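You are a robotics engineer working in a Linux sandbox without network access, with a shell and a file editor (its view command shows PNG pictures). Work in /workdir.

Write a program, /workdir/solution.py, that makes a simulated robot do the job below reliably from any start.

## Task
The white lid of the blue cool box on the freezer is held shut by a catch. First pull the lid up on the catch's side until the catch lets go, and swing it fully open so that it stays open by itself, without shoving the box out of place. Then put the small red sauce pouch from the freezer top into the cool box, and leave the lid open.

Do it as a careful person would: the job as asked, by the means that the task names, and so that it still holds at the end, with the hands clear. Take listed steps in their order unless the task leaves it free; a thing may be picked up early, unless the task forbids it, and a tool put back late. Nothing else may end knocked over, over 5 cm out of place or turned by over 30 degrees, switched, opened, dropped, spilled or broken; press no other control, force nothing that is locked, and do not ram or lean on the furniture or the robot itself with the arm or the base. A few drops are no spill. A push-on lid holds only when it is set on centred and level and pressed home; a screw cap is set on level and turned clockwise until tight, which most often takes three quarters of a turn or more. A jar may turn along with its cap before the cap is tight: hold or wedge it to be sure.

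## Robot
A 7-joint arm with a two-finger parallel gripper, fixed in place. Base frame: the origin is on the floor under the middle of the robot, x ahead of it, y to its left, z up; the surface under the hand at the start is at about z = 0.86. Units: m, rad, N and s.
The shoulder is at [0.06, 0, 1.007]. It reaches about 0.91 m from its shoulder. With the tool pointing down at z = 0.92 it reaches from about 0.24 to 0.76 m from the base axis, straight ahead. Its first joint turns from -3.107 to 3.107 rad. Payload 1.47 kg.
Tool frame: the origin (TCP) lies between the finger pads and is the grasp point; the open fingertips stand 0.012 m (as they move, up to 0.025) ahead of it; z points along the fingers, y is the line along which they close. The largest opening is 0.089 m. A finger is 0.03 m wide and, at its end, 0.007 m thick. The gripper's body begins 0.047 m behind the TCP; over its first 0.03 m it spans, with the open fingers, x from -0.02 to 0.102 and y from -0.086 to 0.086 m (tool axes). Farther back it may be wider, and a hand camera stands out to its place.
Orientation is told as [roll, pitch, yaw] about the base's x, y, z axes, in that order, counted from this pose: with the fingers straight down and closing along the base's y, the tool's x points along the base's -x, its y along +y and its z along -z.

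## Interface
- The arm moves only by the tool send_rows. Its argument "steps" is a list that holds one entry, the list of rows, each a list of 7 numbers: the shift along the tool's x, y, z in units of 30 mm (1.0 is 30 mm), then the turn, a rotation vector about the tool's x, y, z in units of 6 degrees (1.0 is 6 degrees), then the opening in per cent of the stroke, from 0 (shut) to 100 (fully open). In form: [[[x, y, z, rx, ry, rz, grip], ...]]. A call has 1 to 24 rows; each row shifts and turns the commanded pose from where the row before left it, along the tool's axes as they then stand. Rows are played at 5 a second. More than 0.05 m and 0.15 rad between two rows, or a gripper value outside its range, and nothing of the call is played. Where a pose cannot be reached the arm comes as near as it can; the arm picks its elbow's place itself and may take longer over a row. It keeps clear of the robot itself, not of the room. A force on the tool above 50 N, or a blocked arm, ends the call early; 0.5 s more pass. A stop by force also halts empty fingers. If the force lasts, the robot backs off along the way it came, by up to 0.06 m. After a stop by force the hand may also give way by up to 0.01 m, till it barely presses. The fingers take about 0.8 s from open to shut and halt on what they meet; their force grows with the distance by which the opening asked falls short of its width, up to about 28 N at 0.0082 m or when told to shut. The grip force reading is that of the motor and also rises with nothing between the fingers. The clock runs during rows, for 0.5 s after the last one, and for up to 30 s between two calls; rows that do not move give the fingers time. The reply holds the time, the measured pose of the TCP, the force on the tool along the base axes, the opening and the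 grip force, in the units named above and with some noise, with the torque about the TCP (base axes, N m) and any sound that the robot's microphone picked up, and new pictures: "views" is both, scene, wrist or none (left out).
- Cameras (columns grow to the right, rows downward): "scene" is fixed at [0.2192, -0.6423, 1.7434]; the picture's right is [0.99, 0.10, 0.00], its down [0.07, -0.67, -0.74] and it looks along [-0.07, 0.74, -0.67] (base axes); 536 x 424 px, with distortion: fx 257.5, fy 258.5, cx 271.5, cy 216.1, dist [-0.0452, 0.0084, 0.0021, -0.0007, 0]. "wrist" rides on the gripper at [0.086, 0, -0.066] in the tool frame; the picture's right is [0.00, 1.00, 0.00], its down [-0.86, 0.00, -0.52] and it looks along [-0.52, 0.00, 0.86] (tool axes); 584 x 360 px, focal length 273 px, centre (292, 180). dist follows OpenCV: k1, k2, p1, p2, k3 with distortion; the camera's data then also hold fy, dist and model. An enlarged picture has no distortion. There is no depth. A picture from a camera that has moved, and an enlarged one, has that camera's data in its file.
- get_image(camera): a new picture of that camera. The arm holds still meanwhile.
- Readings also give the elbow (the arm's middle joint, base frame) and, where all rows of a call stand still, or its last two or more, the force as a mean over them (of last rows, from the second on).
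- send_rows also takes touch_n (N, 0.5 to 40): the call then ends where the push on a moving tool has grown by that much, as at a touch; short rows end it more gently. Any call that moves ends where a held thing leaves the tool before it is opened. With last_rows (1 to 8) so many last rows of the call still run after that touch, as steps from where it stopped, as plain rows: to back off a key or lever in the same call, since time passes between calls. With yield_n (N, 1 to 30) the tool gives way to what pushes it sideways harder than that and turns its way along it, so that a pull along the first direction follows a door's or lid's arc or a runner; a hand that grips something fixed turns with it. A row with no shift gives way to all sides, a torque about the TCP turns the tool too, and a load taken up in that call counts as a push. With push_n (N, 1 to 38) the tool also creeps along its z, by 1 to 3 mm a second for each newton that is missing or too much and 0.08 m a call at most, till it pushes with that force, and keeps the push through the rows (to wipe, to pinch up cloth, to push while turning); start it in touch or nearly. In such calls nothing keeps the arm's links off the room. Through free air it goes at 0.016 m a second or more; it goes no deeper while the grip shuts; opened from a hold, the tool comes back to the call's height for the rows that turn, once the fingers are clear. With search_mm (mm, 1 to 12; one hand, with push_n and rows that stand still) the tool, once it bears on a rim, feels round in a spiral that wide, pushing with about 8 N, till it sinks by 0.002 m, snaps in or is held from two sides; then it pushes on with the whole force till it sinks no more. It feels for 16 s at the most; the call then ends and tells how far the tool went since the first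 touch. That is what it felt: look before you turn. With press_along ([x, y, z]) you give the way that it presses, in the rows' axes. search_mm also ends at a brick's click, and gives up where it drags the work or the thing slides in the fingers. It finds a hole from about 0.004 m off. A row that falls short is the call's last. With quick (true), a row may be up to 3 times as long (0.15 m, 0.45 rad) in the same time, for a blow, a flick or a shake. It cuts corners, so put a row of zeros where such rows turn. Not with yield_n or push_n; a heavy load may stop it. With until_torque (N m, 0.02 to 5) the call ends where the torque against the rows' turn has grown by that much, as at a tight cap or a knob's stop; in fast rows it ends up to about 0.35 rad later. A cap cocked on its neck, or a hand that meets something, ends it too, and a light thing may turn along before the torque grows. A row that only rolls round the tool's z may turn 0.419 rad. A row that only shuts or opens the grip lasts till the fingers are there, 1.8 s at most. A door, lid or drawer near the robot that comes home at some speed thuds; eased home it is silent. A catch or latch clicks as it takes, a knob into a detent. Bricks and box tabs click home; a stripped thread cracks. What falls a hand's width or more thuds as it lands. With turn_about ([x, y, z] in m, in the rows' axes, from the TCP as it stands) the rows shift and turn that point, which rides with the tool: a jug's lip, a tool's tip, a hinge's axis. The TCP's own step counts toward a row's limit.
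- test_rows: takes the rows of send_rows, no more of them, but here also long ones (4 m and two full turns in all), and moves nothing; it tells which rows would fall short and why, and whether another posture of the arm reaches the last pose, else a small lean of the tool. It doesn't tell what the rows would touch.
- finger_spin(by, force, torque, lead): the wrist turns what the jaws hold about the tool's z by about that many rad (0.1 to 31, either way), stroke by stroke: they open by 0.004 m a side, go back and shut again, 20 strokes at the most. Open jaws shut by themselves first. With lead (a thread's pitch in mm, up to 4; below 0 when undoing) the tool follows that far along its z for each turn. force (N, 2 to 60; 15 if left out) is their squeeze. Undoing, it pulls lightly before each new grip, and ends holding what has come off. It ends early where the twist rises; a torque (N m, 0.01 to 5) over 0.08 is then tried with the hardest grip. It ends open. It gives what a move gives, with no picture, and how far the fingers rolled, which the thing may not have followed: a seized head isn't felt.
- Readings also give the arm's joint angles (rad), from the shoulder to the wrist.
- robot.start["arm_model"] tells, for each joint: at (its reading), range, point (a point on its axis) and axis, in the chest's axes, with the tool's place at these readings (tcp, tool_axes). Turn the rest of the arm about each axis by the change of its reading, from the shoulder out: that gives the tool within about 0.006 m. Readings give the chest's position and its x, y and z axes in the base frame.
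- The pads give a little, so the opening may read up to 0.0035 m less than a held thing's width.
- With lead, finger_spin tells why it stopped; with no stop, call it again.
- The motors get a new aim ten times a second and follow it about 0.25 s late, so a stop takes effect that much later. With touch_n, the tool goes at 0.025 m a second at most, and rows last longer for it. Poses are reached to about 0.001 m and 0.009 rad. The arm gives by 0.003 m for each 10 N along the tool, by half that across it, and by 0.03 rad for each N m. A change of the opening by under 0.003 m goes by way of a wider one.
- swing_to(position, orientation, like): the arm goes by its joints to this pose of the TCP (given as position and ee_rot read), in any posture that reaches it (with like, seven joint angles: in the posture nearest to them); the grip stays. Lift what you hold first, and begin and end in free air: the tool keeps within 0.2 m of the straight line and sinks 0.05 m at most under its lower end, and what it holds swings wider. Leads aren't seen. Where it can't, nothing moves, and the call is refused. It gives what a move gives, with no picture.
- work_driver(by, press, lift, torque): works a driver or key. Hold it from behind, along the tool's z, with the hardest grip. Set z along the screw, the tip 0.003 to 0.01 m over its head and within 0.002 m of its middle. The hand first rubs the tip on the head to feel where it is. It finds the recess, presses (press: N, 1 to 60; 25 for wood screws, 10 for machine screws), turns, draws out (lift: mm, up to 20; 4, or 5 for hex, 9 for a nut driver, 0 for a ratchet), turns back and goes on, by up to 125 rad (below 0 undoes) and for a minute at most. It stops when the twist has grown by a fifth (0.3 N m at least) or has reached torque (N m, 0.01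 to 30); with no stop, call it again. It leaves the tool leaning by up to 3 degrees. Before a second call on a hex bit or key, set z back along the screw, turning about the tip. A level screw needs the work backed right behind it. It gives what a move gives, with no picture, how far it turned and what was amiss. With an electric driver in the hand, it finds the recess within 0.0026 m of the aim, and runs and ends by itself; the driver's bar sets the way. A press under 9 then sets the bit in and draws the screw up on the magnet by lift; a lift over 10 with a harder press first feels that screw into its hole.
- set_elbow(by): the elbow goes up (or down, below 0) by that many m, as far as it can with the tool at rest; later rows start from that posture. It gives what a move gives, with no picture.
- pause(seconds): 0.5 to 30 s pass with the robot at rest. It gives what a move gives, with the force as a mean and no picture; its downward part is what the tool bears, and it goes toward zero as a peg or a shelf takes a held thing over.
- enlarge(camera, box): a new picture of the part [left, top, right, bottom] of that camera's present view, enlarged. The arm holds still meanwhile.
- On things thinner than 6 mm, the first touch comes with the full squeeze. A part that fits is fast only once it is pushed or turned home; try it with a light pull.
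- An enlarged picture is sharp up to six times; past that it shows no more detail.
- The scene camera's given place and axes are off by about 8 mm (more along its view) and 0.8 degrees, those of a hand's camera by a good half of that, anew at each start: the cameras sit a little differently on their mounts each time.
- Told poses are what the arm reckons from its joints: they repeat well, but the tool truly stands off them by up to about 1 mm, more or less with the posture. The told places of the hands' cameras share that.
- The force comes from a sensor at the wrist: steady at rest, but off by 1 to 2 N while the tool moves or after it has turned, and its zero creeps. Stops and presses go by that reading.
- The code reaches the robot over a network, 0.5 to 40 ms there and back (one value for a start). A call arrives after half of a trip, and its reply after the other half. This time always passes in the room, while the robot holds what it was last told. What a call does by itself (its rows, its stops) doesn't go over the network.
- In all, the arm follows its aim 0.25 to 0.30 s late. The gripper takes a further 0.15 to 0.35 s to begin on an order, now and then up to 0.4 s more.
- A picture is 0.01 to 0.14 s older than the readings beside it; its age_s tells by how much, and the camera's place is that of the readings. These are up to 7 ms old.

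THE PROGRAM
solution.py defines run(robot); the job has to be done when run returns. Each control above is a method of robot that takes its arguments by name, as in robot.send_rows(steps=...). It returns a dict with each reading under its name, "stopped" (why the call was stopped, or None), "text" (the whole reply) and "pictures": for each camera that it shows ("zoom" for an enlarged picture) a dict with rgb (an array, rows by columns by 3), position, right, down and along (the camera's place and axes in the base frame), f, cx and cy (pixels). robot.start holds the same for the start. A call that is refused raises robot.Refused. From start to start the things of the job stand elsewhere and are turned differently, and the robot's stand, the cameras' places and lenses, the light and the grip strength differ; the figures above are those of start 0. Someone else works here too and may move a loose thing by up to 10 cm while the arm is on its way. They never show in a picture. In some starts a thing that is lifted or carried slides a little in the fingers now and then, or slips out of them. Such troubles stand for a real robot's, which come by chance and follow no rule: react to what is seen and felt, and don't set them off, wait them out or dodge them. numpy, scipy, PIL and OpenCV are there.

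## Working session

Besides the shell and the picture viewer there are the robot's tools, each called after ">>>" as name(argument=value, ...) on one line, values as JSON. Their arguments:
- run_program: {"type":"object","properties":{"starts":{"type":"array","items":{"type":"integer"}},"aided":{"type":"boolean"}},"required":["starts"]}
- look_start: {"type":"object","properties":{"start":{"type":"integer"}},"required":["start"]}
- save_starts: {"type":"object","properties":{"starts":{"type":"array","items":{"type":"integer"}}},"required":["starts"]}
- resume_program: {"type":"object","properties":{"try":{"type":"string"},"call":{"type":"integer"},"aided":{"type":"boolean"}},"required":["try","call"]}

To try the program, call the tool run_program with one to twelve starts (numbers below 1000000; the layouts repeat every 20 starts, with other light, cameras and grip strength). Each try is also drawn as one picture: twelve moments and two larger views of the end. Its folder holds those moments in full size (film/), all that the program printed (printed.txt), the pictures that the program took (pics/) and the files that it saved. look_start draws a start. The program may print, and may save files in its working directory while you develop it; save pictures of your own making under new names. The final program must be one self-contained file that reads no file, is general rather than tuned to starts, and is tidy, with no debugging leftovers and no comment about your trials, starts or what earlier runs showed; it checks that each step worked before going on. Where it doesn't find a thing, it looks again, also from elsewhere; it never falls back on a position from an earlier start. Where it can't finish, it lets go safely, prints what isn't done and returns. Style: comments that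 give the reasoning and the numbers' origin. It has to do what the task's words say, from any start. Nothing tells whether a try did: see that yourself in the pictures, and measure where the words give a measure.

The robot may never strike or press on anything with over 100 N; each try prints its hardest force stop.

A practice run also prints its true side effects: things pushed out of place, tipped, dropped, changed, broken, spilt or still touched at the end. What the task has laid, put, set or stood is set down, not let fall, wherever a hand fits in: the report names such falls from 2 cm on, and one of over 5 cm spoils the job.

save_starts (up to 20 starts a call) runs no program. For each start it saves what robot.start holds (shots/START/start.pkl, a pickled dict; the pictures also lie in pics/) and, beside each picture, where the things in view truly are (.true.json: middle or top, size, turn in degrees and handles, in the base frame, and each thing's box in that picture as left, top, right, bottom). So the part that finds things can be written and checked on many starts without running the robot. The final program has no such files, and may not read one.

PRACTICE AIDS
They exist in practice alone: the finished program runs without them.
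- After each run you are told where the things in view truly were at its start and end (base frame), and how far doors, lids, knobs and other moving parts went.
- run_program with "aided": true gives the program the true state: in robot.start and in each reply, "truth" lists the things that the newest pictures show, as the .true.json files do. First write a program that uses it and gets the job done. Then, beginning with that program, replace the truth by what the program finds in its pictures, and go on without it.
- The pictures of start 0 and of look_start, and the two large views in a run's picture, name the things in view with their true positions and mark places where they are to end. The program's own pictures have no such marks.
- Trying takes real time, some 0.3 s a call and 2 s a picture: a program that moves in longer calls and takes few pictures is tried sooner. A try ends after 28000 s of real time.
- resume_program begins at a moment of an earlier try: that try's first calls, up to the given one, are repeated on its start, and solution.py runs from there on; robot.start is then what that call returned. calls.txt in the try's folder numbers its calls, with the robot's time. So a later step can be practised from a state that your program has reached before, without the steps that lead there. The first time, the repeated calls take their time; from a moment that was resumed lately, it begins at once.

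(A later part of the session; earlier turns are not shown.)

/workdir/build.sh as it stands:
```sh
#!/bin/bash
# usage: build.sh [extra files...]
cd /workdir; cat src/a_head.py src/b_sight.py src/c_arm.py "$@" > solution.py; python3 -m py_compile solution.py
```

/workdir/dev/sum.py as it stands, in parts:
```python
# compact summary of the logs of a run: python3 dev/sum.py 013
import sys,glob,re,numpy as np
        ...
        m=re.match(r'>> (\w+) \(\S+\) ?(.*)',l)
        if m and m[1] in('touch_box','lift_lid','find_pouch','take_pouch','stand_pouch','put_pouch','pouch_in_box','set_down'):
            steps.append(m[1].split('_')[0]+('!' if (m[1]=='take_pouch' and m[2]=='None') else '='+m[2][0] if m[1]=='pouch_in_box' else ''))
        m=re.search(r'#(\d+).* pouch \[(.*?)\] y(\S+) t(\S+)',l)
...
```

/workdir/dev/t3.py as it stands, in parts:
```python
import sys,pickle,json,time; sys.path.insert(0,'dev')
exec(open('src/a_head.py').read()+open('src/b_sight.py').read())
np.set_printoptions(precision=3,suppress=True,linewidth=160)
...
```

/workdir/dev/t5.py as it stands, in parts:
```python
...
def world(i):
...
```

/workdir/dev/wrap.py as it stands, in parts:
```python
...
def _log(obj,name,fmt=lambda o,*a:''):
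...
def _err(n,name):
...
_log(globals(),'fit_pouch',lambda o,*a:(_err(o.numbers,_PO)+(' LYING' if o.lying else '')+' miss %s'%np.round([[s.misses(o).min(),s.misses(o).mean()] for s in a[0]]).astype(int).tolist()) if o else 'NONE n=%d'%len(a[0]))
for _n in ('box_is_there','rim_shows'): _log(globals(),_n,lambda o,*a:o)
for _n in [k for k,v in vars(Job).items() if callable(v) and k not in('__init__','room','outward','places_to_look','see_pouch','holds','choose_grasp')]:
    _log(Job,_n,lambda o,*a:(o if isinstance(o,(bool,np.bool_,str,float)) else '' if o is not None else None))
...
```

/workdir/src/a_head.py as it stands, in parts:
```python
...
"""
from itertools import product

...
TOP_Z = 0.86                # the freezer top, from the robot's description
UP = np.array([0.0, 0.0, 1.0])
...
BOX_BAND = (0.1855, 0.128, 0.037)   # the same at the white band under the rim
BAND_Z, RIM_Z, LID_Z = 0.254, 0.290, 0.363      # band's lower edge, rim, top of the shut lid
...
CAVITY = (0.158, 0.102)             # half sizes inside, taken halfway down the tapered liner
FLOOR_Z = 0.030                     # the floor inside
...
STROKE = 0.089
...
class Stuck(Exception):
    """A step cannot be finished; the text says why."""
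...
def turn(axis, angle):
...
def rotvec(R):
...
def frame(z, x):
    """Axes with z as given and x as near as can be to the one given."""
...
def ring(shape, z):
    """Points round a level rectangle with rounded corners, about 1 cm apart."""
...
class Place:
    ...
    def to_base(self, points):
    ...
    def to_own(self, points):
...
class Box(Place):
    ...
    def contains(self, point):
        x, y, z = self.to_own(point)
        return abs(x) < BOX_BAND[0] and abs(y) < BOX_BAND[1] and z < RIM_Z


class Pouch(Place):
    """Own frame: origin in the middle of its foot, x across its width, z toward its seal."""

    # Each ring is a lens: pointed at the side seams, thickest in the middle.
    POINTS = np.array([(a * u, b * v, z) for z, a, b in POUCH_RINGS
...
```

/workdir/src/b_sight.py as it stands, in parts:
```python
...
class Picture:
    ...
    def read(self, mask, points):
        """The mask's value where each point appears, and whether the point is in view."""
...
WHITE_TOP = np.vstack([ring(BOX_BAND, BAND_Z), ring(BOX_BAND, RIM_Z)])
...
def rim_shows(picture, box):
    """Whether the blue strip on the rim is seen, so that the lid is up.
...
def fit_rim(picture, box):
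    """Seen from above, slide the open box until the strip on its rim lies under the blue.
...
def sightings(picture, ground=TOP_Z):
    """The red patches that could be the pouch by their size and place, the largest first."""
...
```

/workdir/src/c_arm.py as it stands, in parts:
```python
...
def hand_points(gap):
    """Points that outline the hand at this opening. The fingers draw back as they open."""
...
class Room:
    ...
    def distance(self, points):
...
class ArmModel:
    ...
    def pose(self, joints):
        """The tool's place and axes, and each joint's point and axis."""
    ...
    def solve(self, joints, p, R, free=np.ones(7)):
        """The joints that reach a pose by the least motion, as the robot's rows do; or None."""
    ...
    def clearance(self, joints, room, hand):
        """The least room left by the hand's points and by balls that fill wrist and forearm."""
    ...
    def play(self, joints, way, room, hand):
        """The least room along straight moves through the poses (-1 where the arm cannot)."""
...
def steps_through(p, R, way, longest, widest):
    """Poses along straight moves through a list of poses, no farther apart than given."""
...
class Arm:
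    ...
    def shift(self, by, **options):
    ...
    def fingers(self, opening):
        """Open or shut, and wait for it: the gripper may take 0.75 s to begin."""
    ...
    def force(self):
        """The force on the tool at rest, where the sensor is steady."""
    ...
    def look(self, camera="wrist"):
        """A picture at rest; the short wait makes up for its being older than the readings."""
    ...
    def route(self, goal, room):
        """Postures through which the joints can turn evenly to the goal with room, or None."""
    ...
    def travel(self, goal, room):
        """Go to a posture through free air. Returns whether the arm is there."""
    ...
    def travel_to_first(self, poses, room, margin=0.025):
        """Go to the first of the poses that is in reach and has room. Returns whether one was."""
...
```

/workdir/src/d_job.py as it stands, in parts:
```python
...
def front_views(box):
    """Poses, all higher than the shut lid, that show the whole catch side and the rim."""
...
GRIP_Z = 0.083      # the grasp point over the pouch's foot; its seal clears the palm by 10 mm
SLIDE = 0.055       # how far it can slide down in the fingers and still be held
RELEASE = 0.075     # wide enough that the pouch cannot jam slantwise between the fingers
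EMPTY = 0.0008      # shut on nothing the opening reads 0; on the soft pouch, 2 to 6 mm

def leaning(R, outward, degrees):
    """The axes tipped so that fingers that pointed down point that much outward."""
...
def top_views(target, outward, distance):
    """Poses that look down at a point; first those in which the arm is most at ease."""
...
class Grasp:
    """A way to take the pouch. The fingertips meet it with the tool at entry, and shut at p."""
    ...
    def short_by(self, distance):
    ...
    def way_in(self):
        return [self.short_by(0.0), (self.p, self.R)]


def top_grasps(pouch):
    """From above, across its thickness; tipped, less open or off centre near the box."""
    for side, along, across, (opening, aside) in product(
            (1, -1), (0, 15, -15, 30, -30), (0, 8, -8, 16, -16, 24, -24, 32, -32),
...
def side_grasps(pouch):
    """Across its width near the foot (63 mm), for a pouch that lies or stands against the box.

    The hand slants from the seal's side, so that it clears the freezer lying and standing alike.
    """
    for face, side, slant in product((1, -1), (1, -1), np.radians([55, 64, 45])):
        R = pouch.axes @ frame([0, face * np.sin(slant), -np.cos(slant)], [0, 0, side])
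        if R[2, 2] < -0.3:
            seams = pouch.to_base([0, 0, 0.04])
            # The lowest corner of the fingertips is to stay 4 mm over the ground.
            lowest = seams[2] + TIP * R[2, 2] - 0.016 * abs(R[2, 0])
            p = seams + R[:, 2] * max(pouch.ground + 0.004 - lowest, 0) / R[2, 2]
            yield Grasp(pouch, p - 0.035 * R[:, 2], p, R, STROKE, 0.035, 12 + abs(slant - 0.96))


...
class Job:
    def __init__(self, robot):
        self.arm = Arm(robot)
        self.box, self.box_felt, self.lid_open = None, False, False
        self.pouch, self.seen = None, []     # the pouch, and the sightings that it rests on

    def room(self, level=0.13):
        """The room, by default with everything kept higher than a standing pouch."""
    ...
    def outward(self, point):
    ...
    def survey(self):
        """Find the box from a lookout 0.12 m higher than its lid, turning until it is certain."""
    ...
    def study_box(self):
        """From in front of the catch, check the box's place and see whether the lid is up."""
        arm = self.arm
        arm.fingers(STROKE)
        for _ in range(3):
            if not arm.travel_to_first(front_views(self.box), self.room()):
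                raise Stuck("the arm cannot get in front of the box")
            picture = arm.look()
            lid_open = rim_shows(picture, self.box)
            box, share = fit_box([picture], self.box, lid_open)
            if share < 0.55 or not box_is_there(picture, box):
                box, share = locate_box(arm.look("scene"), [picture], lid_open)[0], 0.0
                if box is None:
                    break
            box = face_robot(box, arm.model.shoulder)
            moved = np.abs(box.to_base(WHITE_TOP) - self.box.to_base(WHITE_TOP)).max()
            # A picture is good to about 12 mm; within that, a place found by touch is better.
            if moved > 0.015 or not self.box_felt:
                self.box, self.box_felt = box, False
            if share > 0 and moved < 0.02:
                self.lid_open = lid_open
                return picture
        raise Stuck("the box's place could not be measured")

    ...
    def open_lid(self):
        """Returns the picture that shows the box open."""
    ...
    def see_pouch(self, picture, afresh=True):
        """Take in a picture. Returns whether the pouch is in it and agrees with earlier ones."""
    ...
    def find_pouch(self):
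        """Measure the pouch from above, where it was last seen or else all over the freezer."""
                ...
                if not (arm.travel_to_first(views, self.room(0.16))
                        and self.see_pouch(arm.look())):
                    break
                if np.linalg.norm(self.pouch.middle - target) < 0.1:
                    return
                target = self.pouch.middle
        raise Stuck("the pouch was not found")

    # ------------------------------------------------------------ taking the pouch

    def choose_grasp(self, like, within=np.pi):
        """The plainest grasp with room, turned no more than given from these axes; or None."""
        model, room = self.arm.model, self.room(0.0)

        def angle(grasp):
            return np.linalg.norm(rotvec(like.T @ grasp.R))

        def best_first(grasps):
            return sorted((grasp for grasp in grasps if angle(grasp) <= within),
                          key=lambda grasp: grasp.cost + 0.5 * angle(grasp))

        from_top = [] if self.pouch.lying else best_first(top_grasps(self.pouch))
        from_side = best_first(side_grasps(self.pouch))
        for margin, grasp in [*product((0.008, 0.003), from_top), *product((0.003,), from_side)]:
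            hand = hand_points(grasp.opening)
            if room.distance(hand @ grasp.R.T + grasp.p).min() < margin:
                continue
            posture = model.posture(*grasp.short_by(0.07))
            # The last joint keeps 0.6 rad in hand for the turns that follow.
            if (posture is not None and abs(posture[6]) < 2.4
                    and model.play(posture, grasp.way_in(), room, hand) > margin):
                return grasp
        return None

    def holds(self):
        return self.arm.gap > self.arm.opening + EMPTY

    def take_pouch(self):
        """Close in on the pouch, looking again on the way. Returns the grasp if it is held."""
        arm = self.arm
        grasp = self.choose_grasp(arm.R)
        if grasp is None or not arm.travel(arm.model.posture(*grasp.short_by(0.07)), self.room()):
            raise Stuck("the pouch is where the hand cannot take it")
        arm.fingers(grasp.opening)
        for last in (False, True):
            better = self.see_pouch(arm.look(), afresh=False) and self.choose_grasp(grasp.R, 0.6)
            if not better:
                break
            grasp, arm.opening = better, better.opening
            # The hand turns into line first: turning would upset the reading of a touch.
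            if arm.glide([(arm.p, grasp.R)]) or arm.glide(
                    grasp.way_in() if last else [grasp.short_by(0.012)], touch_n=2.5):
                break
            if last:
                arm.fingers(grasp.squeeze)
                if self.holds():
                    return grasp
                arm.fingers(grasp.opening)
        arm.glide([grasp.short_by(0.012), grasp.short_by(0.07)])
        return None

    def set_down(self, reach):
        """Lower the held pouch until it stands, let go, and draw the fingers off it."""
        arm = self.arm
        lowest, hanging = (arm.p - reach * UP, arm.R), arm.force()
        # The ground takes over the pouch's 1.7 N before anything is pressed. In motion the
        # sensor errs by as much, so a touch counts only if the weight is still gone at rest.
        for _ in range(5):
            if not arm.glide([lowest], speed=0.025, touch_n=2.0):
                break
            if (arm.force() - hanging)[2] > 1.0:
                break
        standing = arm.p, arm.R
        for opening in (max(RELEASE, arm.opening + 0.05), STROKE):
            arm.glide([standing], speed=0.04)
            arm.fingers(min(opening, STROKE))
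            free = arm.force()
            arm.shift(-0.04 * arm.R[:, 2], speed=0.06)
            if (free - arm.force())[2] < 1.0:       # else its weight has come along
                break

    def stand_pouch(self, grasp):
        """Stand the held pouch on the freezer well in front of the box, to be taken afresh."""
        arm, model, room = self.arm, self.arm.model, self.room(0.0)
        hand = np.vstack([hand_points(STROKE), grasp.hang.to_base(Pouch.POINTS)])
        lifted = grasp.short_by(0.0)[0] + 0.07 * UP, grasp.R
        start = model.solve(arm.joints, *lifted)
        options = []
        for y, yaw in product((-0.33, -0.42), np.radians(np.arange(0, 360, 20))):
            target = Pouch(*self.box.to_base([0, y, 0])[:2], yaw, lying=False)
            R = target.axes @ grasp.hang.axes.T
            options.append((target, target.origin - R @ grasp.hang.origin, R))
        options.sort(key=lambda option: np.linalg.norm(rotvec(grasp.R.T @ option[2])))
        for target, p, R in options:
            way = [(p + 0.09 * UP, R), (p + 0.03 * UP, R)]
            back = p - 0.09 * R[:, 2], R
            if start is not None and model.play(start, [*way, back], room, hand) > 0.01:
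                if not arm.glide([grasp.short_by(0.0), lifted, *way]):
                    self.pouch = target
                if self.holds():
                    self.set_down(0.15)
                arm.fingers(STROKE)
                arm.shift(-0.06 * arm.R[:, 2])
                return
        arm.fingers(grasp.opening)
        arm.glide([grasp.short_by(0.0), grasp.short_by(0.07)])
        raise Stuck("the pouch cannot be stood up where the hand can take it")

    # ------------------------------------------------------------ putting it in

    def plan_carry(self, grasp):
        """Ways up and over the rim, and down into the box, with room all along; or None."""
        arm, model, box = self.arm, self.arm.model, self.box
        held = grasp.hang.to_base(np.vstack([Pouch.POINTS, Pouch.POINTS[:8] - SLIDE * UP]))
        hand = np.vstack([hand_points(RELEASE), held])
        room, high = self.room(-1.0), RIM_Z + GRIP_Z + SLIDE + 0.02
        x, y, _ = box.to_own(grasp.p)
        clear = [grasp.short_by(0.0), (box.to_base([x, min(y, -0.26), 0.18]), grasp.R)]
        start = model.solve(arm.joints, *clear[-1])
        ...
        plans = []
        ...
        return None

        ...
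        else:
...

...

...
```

```bash
cd /workdir && python3 - <<'EOF'
s=open('src/d_job.py').read()
i=s.index("    # ------------------------------------------------------------ taking the pouch")
new='''    # ------------------------------------------------------------ taking the pouch

    def grasps(self, like, within=np.pi):
        """The grasps with room that are turned no more than given from these axes, best first."""
        model, room = self.arm.model, self.room(0.0)

        def angle(grasp):
            return np.linalg.norm(rotvec(like.T @ grasp.R))

        def best_first(grasps):
            return sorted((grasp for grasp in grasps if angle(grasp) <= within),
                          key=lambda grasp: grasp.cost + 0.5 * angle(grasp))

        from_top = [] if self.pouch.lying else best_first(top_grasps(self.pouch))
        from_side = best_first(side_grasps(self.pouch))
        for margin, grasp in [*product((0.008, 0.003), from_top), *product((0.003,), from_side)]:
            hand = hand_points(grasp.opening)
            if room.distance(hand @ grasp.R.T + grasp.p).min() < margin:
                continue
            posture = model.posture(*grasp.short_by(0.07))
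            # The last joint keeps 0.6 rad in hand for the turns that follow.
            if (posture is not None and abs(posture[6]) < 2.4
                    and model.play(posture, grasp.way_in(), room, hand) > margin):
                yield grasp

    def holds(self):
        """Whether the fingers squeeze and are kept apart."""
        return self.grasp is not None and self.arm.gap > 1.1 * self.grasp.squeeze + EMPTY

    def take_pouch(self):
        """Close in on the pouch, looking again on the way. Returns whether it is held."""
        arm = self.arm
        for grasp in islice(self.grasps(arm.R), 10):
            if arm.travel(arm.model.posture(*grasp.short_by(0.07)), self.room()):
                break
        else:
            raise Stuck("the pouch is where the hand cannot take it")
        arm.fingers(grasp.opening)
        for last in (False, True):
            still_there = self.see_pouch(arm.look(), afresh=False)
            better = next(self.grasps(grasp.R, 0.6), None) if still_there else None
            if better is None:
                break
            grasp, arm.opening = better, better.opening
            # The hand turns into line first: turning would upset the reading of a touch.
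            if arm.glide([(arm.p, grasp.R)]) or arm.glide(
                    grasp.way_in() if last else [grasp.short_by(0.012)], touch_n=2.5):
                break
            if last:
                self.grasp = grasp
                arm.fingers(grasp.squeeze)
                if self.holds():
                    return True
                self.grasp = None
                arm.fingers(grasp.opening)
        arm.glide([grasp.short_by(0.012), grasp.short_by(0.07)])
        return False

    # ------------------------------------------------------------ carrying it

    def carry(self, way):
        """Move the held pouch through the poses. Returns whether it got there in the hand."""
        arm = self.arm
        stopped = arm.glide(way, speed=0.15)
        if not self.holds():        # it has slipped out, and is looked for under the hand first
            self.grasp, self.pouch = None, Pouch(*arm.p[:2], 0.0, lying=True)
        return self.holds() and not stopped

    def lift_pouch(self):
        """Raise the pouch a little, and away from the box. Returns whether it is held well."""
        arm, grasp, firm = self.arm, self.grasp, self.arm.gap
        x, y, _ = self.box.to_own(grasp.entry)
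        lifted = self.box.to_base([x, min(y, -0.26), 0.18]), grasp.R
        if not self.carry([grasp.short_by(0.0), lifted]):
            arm.glide([lifted])
        # The pouch is a wedge: if the opening has halved, it has slid down to its seal.
        return arm.gap > 0.5 * firm

    def set_down(self, lowest):
        """Lower the held pouch until it stands, let go, and draw the fingers off it."""
        arm = self.arm
        end, hanging = (np.append(arm.p[:2], lowest), arm.R), arm.force()
        # The ground takes over the pouch's 1.7 N before anything is pressed. In motion the
        # sensor errs by as much, so a touch counts only if the weight is still gone at rest.
        for _ in range(5):
            if not arm.glide([end], speed=0.025, touch_n=2.0):
                break
            if (arm.force() - hanging)[2] > 1.0:
                break
        standing, first = (arm.p, arm.R), max(RELEASE, self.grasp.opening)
        self.grasp = None
        for opening in (first, STROKE):
            arm.fingers(opening)
            free = arm.force()
            arm.shift(-0.04 * arm.R[:, 2], speed=0.06)
            if (free - arm.force())[2] < 1.0:
                break
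            arm.glide([standing], speed=0.04)       # its weight has come along with the hand

    def stand_pouch(self):
        """Stand the held pouch on the freezer well in front of the box, to be taken afresh."""
        arm, model, room, hang = self.arm, self.arm.model, self.room(0.0), self.grasp.hang
        hand = hand_points(STROKE)
        laden = np.vstack([hand, self.grasp.held_points()])
        options = []
        for y, yaw in product((-0.33, -0.42), np.radians(np.arange(0, 360, 20))):
            target = Pouch(*self.box.to_base([0, y, 0])[:2], yaw, lying=False)
            R = target.axes @ hang.axes.T
            options.append((target, target.origin - R @ hang.origin, R))
        options.sort(key=lambda option: np.linalg.norm(rotvec(arm.R.T @ option[2])))
        for target, p, R in options:
            low = p + (SLIDE + 0.02) * UP
            way = [(np.append(p[:2], max(arm.p[2], low[2])), R), (low, R)]
            away = [(p, R), (p - 0.12 * R[:, 2], R)]
            if (model.play(arm.joints, way, room, laden) > 0.008
                    and model.play(arm.joints, way + away, room, hand) > 0.005):
                if self.carry(way):
                    self.pouch = target
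                    self.set_down(p[2] - 0.012)
                    arm.glide(away[1:])
                break
        self.let_go()

    def let_go(self):
        """Set down what is still held, right under the hand."""
        if self.holds():
            self.pouch = Pouch(*self.arm.p[:2], 0.0, lying=True)
            self.set_down(TOP_Z + 0.02)
            self.arm.shift(-0.06 * self.arm.R[:, 2])

    # ------------------------------------------------------------ putting it in

    def plan_carry(self):
        """Ways up and over the rim, and down into the box, with room all along; or None."""
        arm, model, box, grasp = self.arm, self.arm.model, self.box, self.grasp
        hand = np.vstack([hand_points(RELEASE), grasp.held_points()])
        room, high = self.room(-1.0), RIM_Z + GRIP_Z + SLIDE + 0.02
        # A tilted hand brings the forearm down on the rim, so half of its tilt is taken out:
        # the soft pouch has given way by a third, and it rights itself from 20 degrees.
        eased = frame(grasp.R[:, 2] - UP, grasp.R[:, 0])
        heading = np.arctan2(*(eased[:, 0] @ box.axes)[1::-1])
        plans = []
        for yaw in np.radians(np.arange(0, 360, 15)):
            twist = (yaw - heading + np.pi) % (2 * np.pi) - np.pi
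            upright = turn(UP, twist) @ eased
            footprint = (hand @ upright.T @ box.axes)[:, :2]
            x, y = -(footprint.min(0) + footprint.max(0)) / 2
            spare = (CAVITY - np.ptp(footprint, axis=0) / 2).min()
            # A centimetre more of room, up to three, is worth a turn of 0.8 rad.
            plans.append((abs(twist) - 80 * min(spare, 0.03), x, y, upright))
        for _, x, y, upright in sorted(plans, key=lambda plan: plan[0]):
            # High over the box, the arm reaches only with the fingers pointing outward.
            for lean in (0, 12, 24, 36):
                R = leaning(upright, self.outward(box.origin), lean)
                over = [(box.to_base([-0.03, -0.28, high]), R), (box.to_base([x, y, high]), R)]
                down = [(box.to_base([x, y, RIM_Z]), upright),
                        (box.to_base([x, y, FLOOR_Z + GRIP_Z + SLIDE + 0.01]), upright)]
                floor = box.to_base([x, y, FLOOR_Z + GRIP_Z]), upright
                if (model.posture(*over[-1]) is not None
                        and model.play(arm.joints, [*over, *down, floor], room, hand) > 0.014):
                    return over, down
        return None

    def put_pouch(self):
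        """Carry the pouch over the box, see that the box is still there, and set it down inside."""
        arm = self.arm
        for _ in range(3):
            ways = self.plan_carry()
            if ways is None or not self.carry(ways[0]):
                return
            picture = arm.look()
            box = fit_rim(picture, self.box)
            if box is not None and box.distance_from(self.box) > 0.02:
                self.box, self.box_felt = box, False
                continue
            if box is not None or rim_shows(picture, self.box):
                over, down = ways
                if self.carry(down):
                    self.set_down(TOP_Z + FLOOR_Z + GRIP_Z - 0.012)
                arm.glide([down[0], over[-1]] if self.box.contains(arm.p) else over[-1:])
            return

    def pouch_in_box(self):
        """Look down into the box for the pouch's red."""
        floor = self.box.to_base([0, 0, FLOOR_Z])
        self.arm.travel_to_first(top_views(floor, self.outward(floor), 0.46), self.room())
        return any(self.box.contains(s.point) for s in sightings(self.arm.look(), floor[2]))

    def stow_pouch(self, regrip):
        """One attempt; with regrip, a slid pouch is put back. Returns whether it is in the box."""
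        self.find_pouch()
        if self.box.contains(self.pouch.middle):
            return True
        if not self.take_pouch():
            return False
        firm = self.lift_pouch()
        # Only held from above does the pouch reach down to the floor of the box.
        if self.holds() and not self.grasp.squeeze and (firm or not regrip):
            self.put_pouch()
        if self.holds():
            self.stand_pouch()
            return False
        return self.pouch_in_box()

    def do(self):
        self.survey()
        picture = self.open_lid()
        for attempt in range(10):
            self.see_pouch(picture)
            stowed = self.stow_pouch(regrip=attempt < 4)
            # This checks box and lid once more, and leaves the hand well clear of them.
            picture = self.open_lid()
            if stowed:
                return
        raise Stuck("the pouch is not in the box")


def run(robot):
    job = Job(robot)
    try:
        job.do()
    except (Stuck, robot.Refused) as why:
        job.let_go()
        print("not done:", why)
'''
s=s[:i]+new
s=s.replace('''        self.pouch, self.seen = None, []     # the pouch, and the sightings that it rests on
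''','''        self.pouch, self.seen = None, []     # the pouch, and the sightings that it rests on
        self.grasp = None                    # how it is held
''')
s=s.replace('''        return [self.short_by(0.0), (self.p, self.R)]
''','''        return [self.short_by(0.0), (self.p, self.R)]

    def held_points(self):
        """The held pouch in the tool frame, with its foot also where a slide would take it."""
        return self.hang.to_base(np.vstack([Pouch.POINTS, Pouch.POINTS[:8] - SLIDE * UP]))
''')
s=s.replace("SLIDE = 0.055 ","SLIDE = 0.068 ").replace("EMPTY = 0.0008      # shut on nothing the opening reads 0; on the soft pouch, 2 to 6 mm","EMPTY = 0.0005      # shut on nothing the opening reads 0; on the pouch 5 mm, on its seal 1.2 mm")
s=s.replace("moved = np.abs(box.to_base(WHITE_TOP) - self.box.to_base(WHITE_TOP)).max()","moved = box.distance_from(self.box)")
s=s.replace('''            yield Grasp(pouch, p - 0.035 * R[:, 2], p, R, STROKE, 0.035, 12 + abs(slant - 0.96))
''','''            if pouch.to_own(hand_points(STROKE) @ R.T + p)[:, 2].min() > 0.006:
                yield Grasp(pouch, p - 0.035 * R[:, 2], p, R, STROKE, 0.035, 12 + abs(slant - 0.96))
''')
open('src/d_job.py','w').write(s)
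h=open('src/a_head.py').read()
h=h.replace("from itertools import product","from itertools import islice, product")
h=h.replace('''        return abs(x) < BOX_BAND[0] and abs(y) < BOX_BAND[1] and z < RIM_Z
''','''        return abs(x) < BOX_BAND[0] and abs(y) < BOX_BAND[1] and z < RIM_Z

    def distance_from(self, other):
        """The farthest that any part of the rim lies from its place on the other box."""
        rim = ring(BOX_BAND, RIM_Z)
        return np.linalg.norm(self.to_base(rim) - other.to_base(rim), axis=1).max()
''')
open('src/a_head.py','w').write(h)
w=open('dev/wrap.py').read()
w=w.replace("'holds','choose_grasp')","'holds','grasps','do','let_go')").replace("for _n in ('box_is_there','rim_shows')","_log(globals(),'fit_rim',lambda o,*a:o and _err(o.numbers,'cool box')+' moved %.3f'%o.distance_from(a[1]))\nfor _n in ('box_is_there','rim_shows')")
open('dev/wrap.py','w').write(w)
t=open('dev/sum.py').read().replace("m[2]=='None')","m[2]=='False')").replace("'set_down')","'set_down','lift_pouch')").replace("m[1].split('_')[0]+","{'lift_pouch':'raise'}.get(m[1],m[1].split('_')[0])+").replace("(m[1]=='take_pouch' and","(m[1] in('take_pouch','lift_pouch') and")
t=t.replace("if m and m[1] in('touch_box',","if m and (m[1]!='touch_box' or 'ERR' in l or '[' in l) and m[1] in('touch_box',")
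open('dev/sum.py','w').write(t)
EOF
cat > dev/t6.py <<'EOF'
exec(open('dev/t5.py').read().split("if __name__")[0])
def setup(i,po=None):
    job,p0=world(i); a=job.arm; M=a.model; job.lid_open=True; job.pouch=po(job.box) if po else p0
    def at(q): a.joints=q; a.p,a.R=M.pose(q)[:2]
    at(M.posture(*next(front_views(job.box))))
    for k,(p,R) in enumerate(top_views(job.pouch.middle,job.outward(job.pouch.middle),.38)):
        g=M.posture(p,R)
        if g is not None and M.clearance(g,job.room(.16),a.hand)>.025 and a.route(g,job.room(.16)): at(g); break
    def glide(way,**k):
        q=a.joints
        for p,R in steps_through(a.p,a.R,way,.025,.12):
            q=M.solve(q,p,R)
            if q is None: raise Stuck('ik')
        at(q)
    a.glide=glide
    return job,a,M,at
def take(job,a,M,at):
    for gr in islice(job.grasps(a.R),10):
        q=M.posture(*gr.short_by(.07))
        if a.route(q,job.room()): break
    else: return None
    at(q); a.glide(gr.way_in()); job.grasp=gr; a.reply=dict(a.reply,finger_gap=.05); job.lift_pouch(); return gr
if __name__=='__main__':
  for i in range(20):
    job,a,M,at=setup(i); t0=time.time(); out=[i]; gr=take(job,a,M,at)
    out+=['grasp cost %.1f'%gr.cost,gr.opening,'tilt %.0f'%np.degrees(np.arccos(min(1,-gr.R[2,2])))]
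    w=job.plan_carry()
    if w: over,down=w; out+=['put',job.box.to_own(down[0][0]),(job.box.axes.T@down[0][1])[:,0],'lean %.0f'%np.degrees(np.arccos(min(1,-over[-1][1][2,2])))]
    print(*out,'%.1fs'%(time.time()-t0))
EOF
python3 dev/t6.py
```

```text
0 grasp cost 3.0 0.05 tilt 24 put [-0.02  0.    0.29] [ 0.71  0.71 -0.  ] lean 24 0.4s
1 grasp cost 0.0 0.05 tilt 0 put [-0.02 -0.    0.29] [ 0.87 -0.5   0.  ] lean 12 0.1s
2 grasp cost 0.0 0.05 tilt 0 put [-0.02 -0.    0.29] [0.87 0.5  0.  ] lean 12 0.1s
3 grasp cost 0.0 0.05 tilt 0 put [-0.01  0.01  0.29] [ 0.71 -0.71  0.  ] lean 12 0.1s
4 grasp cost 0.0 0.05 tilt 0 put [-0.    0.02  0.29] [ 0. -1.  0.] lean 24 0.1s
5 grasp cost 4.0 0.05 tilt 32 1.0s
6 grasp cost 0.0 0.05 tilt 0 put [0.   0.02 0.29] [-0.5  -0.87  0.  ] lean 24 0.1s
7 grasp cost 0.0 0.05 tilt 0 put [-0.02 -0.    0.29] [ 0.87 -0.5   0.  ] lean 24 0.1s
8 grasp cost 0.0 0.05 tilt 0 put [-0.02  0.    0.29] [0.87 0.5  0.  ] lean 12 0.1s
9 grasp cost 0.0 0.05 tilt 0 put [-0.01 -0.01  0.29] [0.71 0.71 0.  ] lean 24 0.1s
10 grasp cost 0.0 0.05 tilt 0 put [-0.01  0.01  0.29] [ 0.71 -0.71  0.  ] lean 12 0.1s
11 grasp cost 0.0 0.05 tilt 0 put [-0.02  0.    0.29] [ 0.87 -0.5   0.  ] lean 24 0.1s
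12 grasp cost 0.0 0.05 tilt 0 put [-0.02  0.    0.29] [ 0.87 -0.5   0.  ] lean 24 0.1s
13 grasp cost 2.2 0.05 tilt 17 put [-0.03 -0.    0.29] [ 0.86  0.5  -0.13] lean 18 0.1s
14 grasp cost 0.0 0.05 tilt 0 put [-0.01 -0.01  0.29] [0.71 0.71 0.  ] lean 24 0.1s
15 grasp cost 0.0 0.05 tilt 0 put [-0.01  0.01  0.29] [ 0.71 -0.71  0.  ] lean 36 0.1s
16 grasp cost 2.2 0.05 tilt 17 put [-0.   -0.01  0.29] [0.   0.99 0.13] lean 26 0.6s
17 grasp cost 0.0 0.05 tilt 0 put [-0.01  0.01  0.29] [ 0.71 -0.71  0.  ] lean 24 0.1s
18 grasp cost 0.0 0.05 tilt 0 put [-0.01  0.01  0.29] [ 0.71 -0.71  0.  ] lean 24 0.1s
19 grasp cost 1.0 0.05 tilt 8 put [0.   0.02 0.29] [ 0. -1.  0.] lean 28 0.1s
```

```bash
cd /workdir && cat > dev/t13.py <<'EOF'
exec(open('dev/t6.py').read().split("if __name__")[0])
from multiprocessing import Pool
def one(k):
    rng=np.random.default_rng(k); i=k%20; lying=int(sys.argv[1])
    x,y,yaw=rng.uniform(-.14,.12),rng.uniform(-.6,-.15),rng.uniform(0,2*np.pi)
    if len(sys.argv)>3: y=rng.uniform(-.3,-.15)
    job,a,M,at=setup(i,lambda b:Pouch(*b.to_base([x,y,0])[:2],yaw+b.numbers[2],lying))
    gap=-job.box.to_own(job.pouch.to_base(Pouch.POINTS))[:,1].max()-.122
    if gap<0: return None
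    t0=time.process_time(); res='ok'
    try:
        gr=take(job,a,M,at)
        if gr is None: res='NOGRASP'
        elif gr.squeeze or job.plan_carry() is None:
            done=[]; job.set_down=lambda z:(done.append(1),setattr(job,'grasp',None)); job.let_go=lambda:None; job.stand_pouch()
            res=('stand' if done else 'NOSTAND')+(' side' if gr.squeeze else ' top')
    except Stuck as e: res='ERR '+str(e)
    return res,i,round(x,2),round(y,2),int(np.degrees(yaw)),round(gap,3),round(np.hypot(*job.pouch.middle[:2]),2),round(time.process_time()-t0,1)
R=[r for r in Pool(8).map(one,range(int(sys.argv[2]))) if r]
from collections import Counter
print(Counter(r[0] for r in R), 'max cpu',max(r[-1] for r in R))
for r in sorted(R,key=lambda r:(r[0],r[4])):
    if r[0][:2] in('NO','ER'): print(*r)
EOF
nproc; OMP_NUM_THREADS=1 python3 dev/t13.py 0 300; OMP_NUM_THREADS=1 python3 dev/t13.py 1 300
```

```text
2Traceback (most recent call last):
  File "/workdir/dev/t13.py", line 1, in <module>
    exec(open('dev/t6.py').read().split("if __name__")[0])
    ~~~~^^^^^^^^^^^^^^^^^^^^^^^^^^^^^^^^^^^^^^^^^^^^^^^^^^
  File "<string>", line 1
    exec(open('dev/t5.py').read().split("
                                        ^
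SyntaxError: unterminated string literal (detected at line 1)
Traceback (most recent call last):
  File "/workdir/dev/t13.py", line 1, in <module>
    exec(open('dev/t6.py').read().split("if __name__")[0])
    ~~~~^^^^^^^^^^^^^^^^^^^^^^^^^^^^^^^^^^^^^^^^^^^^^^^^^^
  File "<string>", line 1
    exec(open('dev/t5.py').read().split("
                                        ^
SyntaxError: unterminated string literal (detected at line 1)
```

```bash
cd /workdir && sed -i '1s/split("if __name__")/split("\\nif __name__")/' dev/t13.py && sed -i 's/Pool(8)/Pool(2)/' dev/t13.py && OMP_NUM_THREADS=1 python3 dev/t13.py 0 200; OMP_NUM_THREADS=1 python3 dev/t13.py 1 200
```

```text
Counter({'ok': 194, 'stand side': 2, 'NOGRASP': 1}) max cpu 0.6
NOGRASP 5 0.03 -0.15 34 0.008 0.56 0.1
Counter({'NOGRASP': 105, 'stand side': 84}) max cpu 0.6
NOGRASP 18 0.06 -0.58 1 0.397 0.64 0.0
NOGRASP 0 0.05 -0.59 13 0.406 0.64 0.0
NOGRASP 4 0.11 -0.36 23 0.177 0.61 0.0
NOGRASP 6 -0.01 -0.49 24 0.307 0.54 0.0
NOGRASP 6 0.1 -0.29 26 0.1 0.61 0.0
NOGRASP 19 0.04 -0.33 27 0.139 0.63 0.0
NOGRASP 11 0.11 -0.24 36 0.055 0.62 0.0
NOGRASP 19 0.01 -0.23 42 0.042 0.58 0.0
NOGRASP 7 0.04 -0.46 43 0.273 0.58 0.0
NOGRASP 6 0.12 -0.58 44 0.396 0.69 0.0
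NOGRASP 19 -0.01 -0.36 48 0.173 0.59 0.0
NOGRASP 19 -0.03 -0.34 51 0.156 0.57 0.0
NOGRASP 12 -0.07 -0.17 68 0.0 0.46 0.0
NOGRASP 4 0.08 -0.29 77 0.122 0.59 0.0
NOGRASP 15 0.08 -0.21 78 0.043 0.63 0.0
NOGRASP 2 0.12 -0.22 78 0.049 0.58 0.0
NOGRASP 3 0.04 -0.58 79 0.411 0.58 0.0
NOGRASP 15 0.0 -0.19 81 0.026 0.56 0.0
NOGRASP 12 0.08 -0.6 83 0.436 0.64 0.0
NOGRASP 14 -0.14 -0.21 87 0.046 0.38 0.0
NOGRASP 18 -0.06 -0.2 87 0.042 0.45 0.0
NOGRASP 17 0.06 -0.35 87 0.19 0.57 0.0
NOGRASP 0 0.08 -0.57 90 0.41 0.66 0.0
NOGRASP 11 0.11 -0.46 91 0.296 0.64 0.0
NOGRASP 14 0.08 -0.21 94 0.043 0.6 0.0
NOGRASP 19 -0.03 -0.18 98 0.013 0.53 0.0
NOGRASP 6 0.1 -0.57 98 0.395 0.67 0.0
NOGRASP 18 0.1 -0.18 99 0.007 0.62 0.0
NOGRASP 0 0.08 -0.33 103 0.158 0.59 0.0
NOGRASP 4 0.07 -0.57 107 0.398 0.62 0.0
NOGRASP 15 0.04 -0.23 123 0.048 0.6 0.0
NOGRASP 19 0.07 -0.34 129 0.153 0.66 0.0
NOGRASP 15 -0.06 -0.23 130 0.039 0.5 0.0
NOGRASP 17 -0.07 -0.21 141 0.022 0.45 0.0
NOGRASP 1 0.06 -0.33 161 0.147 0.53 0.0
NOGRASP 13 0.12 -0.36 165 0.169 0.58 0.0
NOGRASP 9 -0.02 -0.26 165 0.07 0.49 0.0
NOGRASP 5 -0.13 -0.39 166 0.201 0.33 0.0
NOGRASP 7 0.05 -0.26 167 0.075 0.56 0.0
NOGRASP 2 -0.1 -0.46 171 0.272 0.4 0.0
NOGRASP 11 -0.1 -0.52 182 0.343 0.48 0.0
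NOGRASP 8 -0.04 -0.33 184 0.15 0.43 0.0
NOGRASP 19 -0.01 -0.35 184 0.164 0.59 0.0
NOGRASP 5 0.07 -0.24 185 0.054 0.56 0.0
NOGRASP 9 -0.13 -0.37 186 0.189 0.39 0.0
NOGRASP 18 -0.03 -0.19 186 0.005 0.49 0.0
NOGRASP 10 -0.04 -0.29 186 0.11 0.42 0.0
NOGRASP 12 0.02 -0.34 187 0.158 0.53 0.0
NOGRASP 11 0.03 -0.33 191 0.144 0.54 0.0
NOGRASP 15 0.04 -0.33 195 0.141 0.61 0.0
NOGRASP 11 -0.11 -0.26 195 0.071 0.4 0.0
NOGRASP 10 0.06 -0.22 197 0.037 0.53 0.0
NOGRASP 16 0.05 -0.27 197 0.082 0.56 0.0
NOGRASP 0 0.01 -0.3 199 0.111 0.52 0.0
NOGRASP 18 0.01 -0.25 201 0.058 0.52 0.0
NOGRASP 4 -0.05 -0.42 206 0.228 0.46 0.0
NOGRASP 7 -0.11 -0.31 206 0.118 0.4 0.0
NOGRASP 17 -0.01 -0.46 213 0.269 0.51 0.0
NOGRASP 18 0.11 -0.25 214 0.059 0.62 0.0
NOGRASP 11 -0.11 -0.38 216 0.185 0.41 0.0
NOGRASP 3 -0.06 -0.58 226 0.392 0.5 0.0
NOGRASP 7 0.12 -0.25 227 0.06 0.63 0.0
NOGRASP 2 -0.12 -0.49 232 0.309 0.4 0.0
NOGRASP 2 -0.13 -0.55 233 0.366 0.42 0.0
NOGRASP 15 -0.08 -0.53 239 0.348 0.56 0.0
NOGRASP 1 -0.04 -0.25 241 0.071 0.42 0.0
NOGRASP 11 0.09 -0.57 242 0.388 0.67 0.0
NOGRASP 8 -0.01 -0.22 242 0.037 0.44 0.0
NOGRASP 8 -0.09 -0.28 247 0.106 0.38 0.0
NOGRASP 3 0.11 -0.19 247 0.016 0.57 0.0
NOGRASP 14 0.08 -0.44 252 0.262 0.61 0.0
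NOGRASP 13 -0.01 -0.49 253 0.312 0.5 0.0
NOGRASP 0 0.03 -0.32 254 0.146 0.54 0.0
NOGRASP 1 0.06 -0.33 255 0.154 0.52 0.0
NOGRASP 11 -0.01 -0.44 255 0.264 0.52 0.0
NOGRASP 10 0.1 -0.37 256 0.196 0.57 0.0
NOGRASP 18 -0.01 -0.49 259 0.316 0.54 0.0
NOGRASP 14 -0.08 -0.25 259 0.074 0.43 0.0
NOGRASP 16 0.09 -0.41 261 0.242 0.6 0.0
NOGRASP 9 0.01 -0.25 263 0.085 0.52 0.0
NOGRASP 8 0.03 -0.35 265 0.185 0.5 0.0
NOGRASP 12 -0.1 -0.24 268 0.073 0.41 0.0
NOGRASP 4 0.05 -0.19 269 0.031 0.57 0.0
NOGRASP 9 0.0 -0.22 270 0.057 0.51 0.0
NOGRASP 11 -0.07 -0.36 273 0.202 0.44 0.0
NOGRASP 5 0.01 -0.36 274 0.202 0.47 0.0
NOGRASP 8 0.08 -0.2 275 0.041 0.54 0.0
NOGRASP 5 -0.02 -0.34 277 0.178 0.45 0.0
NOGRASP 7 0.02 -0.2 279 0.032 0.54 0.0
NOGRASP 2 0.02 -0.26 281 0.098 0.48 0.0
NOGRASP 10 -0.14 -0.18 282 0.015 0.33 0.0
NOGRASP 12 -0.11 -0.22 287 0.049 0.41 0.0
NOGRASP 17 0.1 -0.25 287 0.076 0.62 0.0
NOGRASP 3 -0.12 -0.49 288 0.322 0.4 0.0
NOGRASP 13 0.08 -0.22 291 0.041 0.55 0.0
NOGRASP 2 -0.07 -0.47 293 0.291 0.43 0.0
NOGRASP 11 -0.07 -0.19 294 0.014 0.45 0.0
NOGRASP 2 -0.1 -0.34 296 0.159 0.36 0.0
NOGRASP 8 -0.12 -0.28 301 0.096 0.35 0.0
NOGRASP 5 0.02 -0.48 313 0.294 0.48 0.0
NOGRASP 4 -0.14 -0.34 316 0.151 0.37 0.0
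NOGRASP 16 -0.09 -0.42 321 0.233 0.43 0.0
NOGRASP 13 -0.02 -0.34 326 0.156 0.44 0.0
NOGRASP 19 0.1 -0.57 332 0.38 0.79 0.0
NOGRASP 16 -0.1 -0.21 344 0.019 0.43 0.0
```

```bash
cd /workdir && ./build.sh src/d_job.py dev/wrap.py && echo ok
```

```text
ok
```

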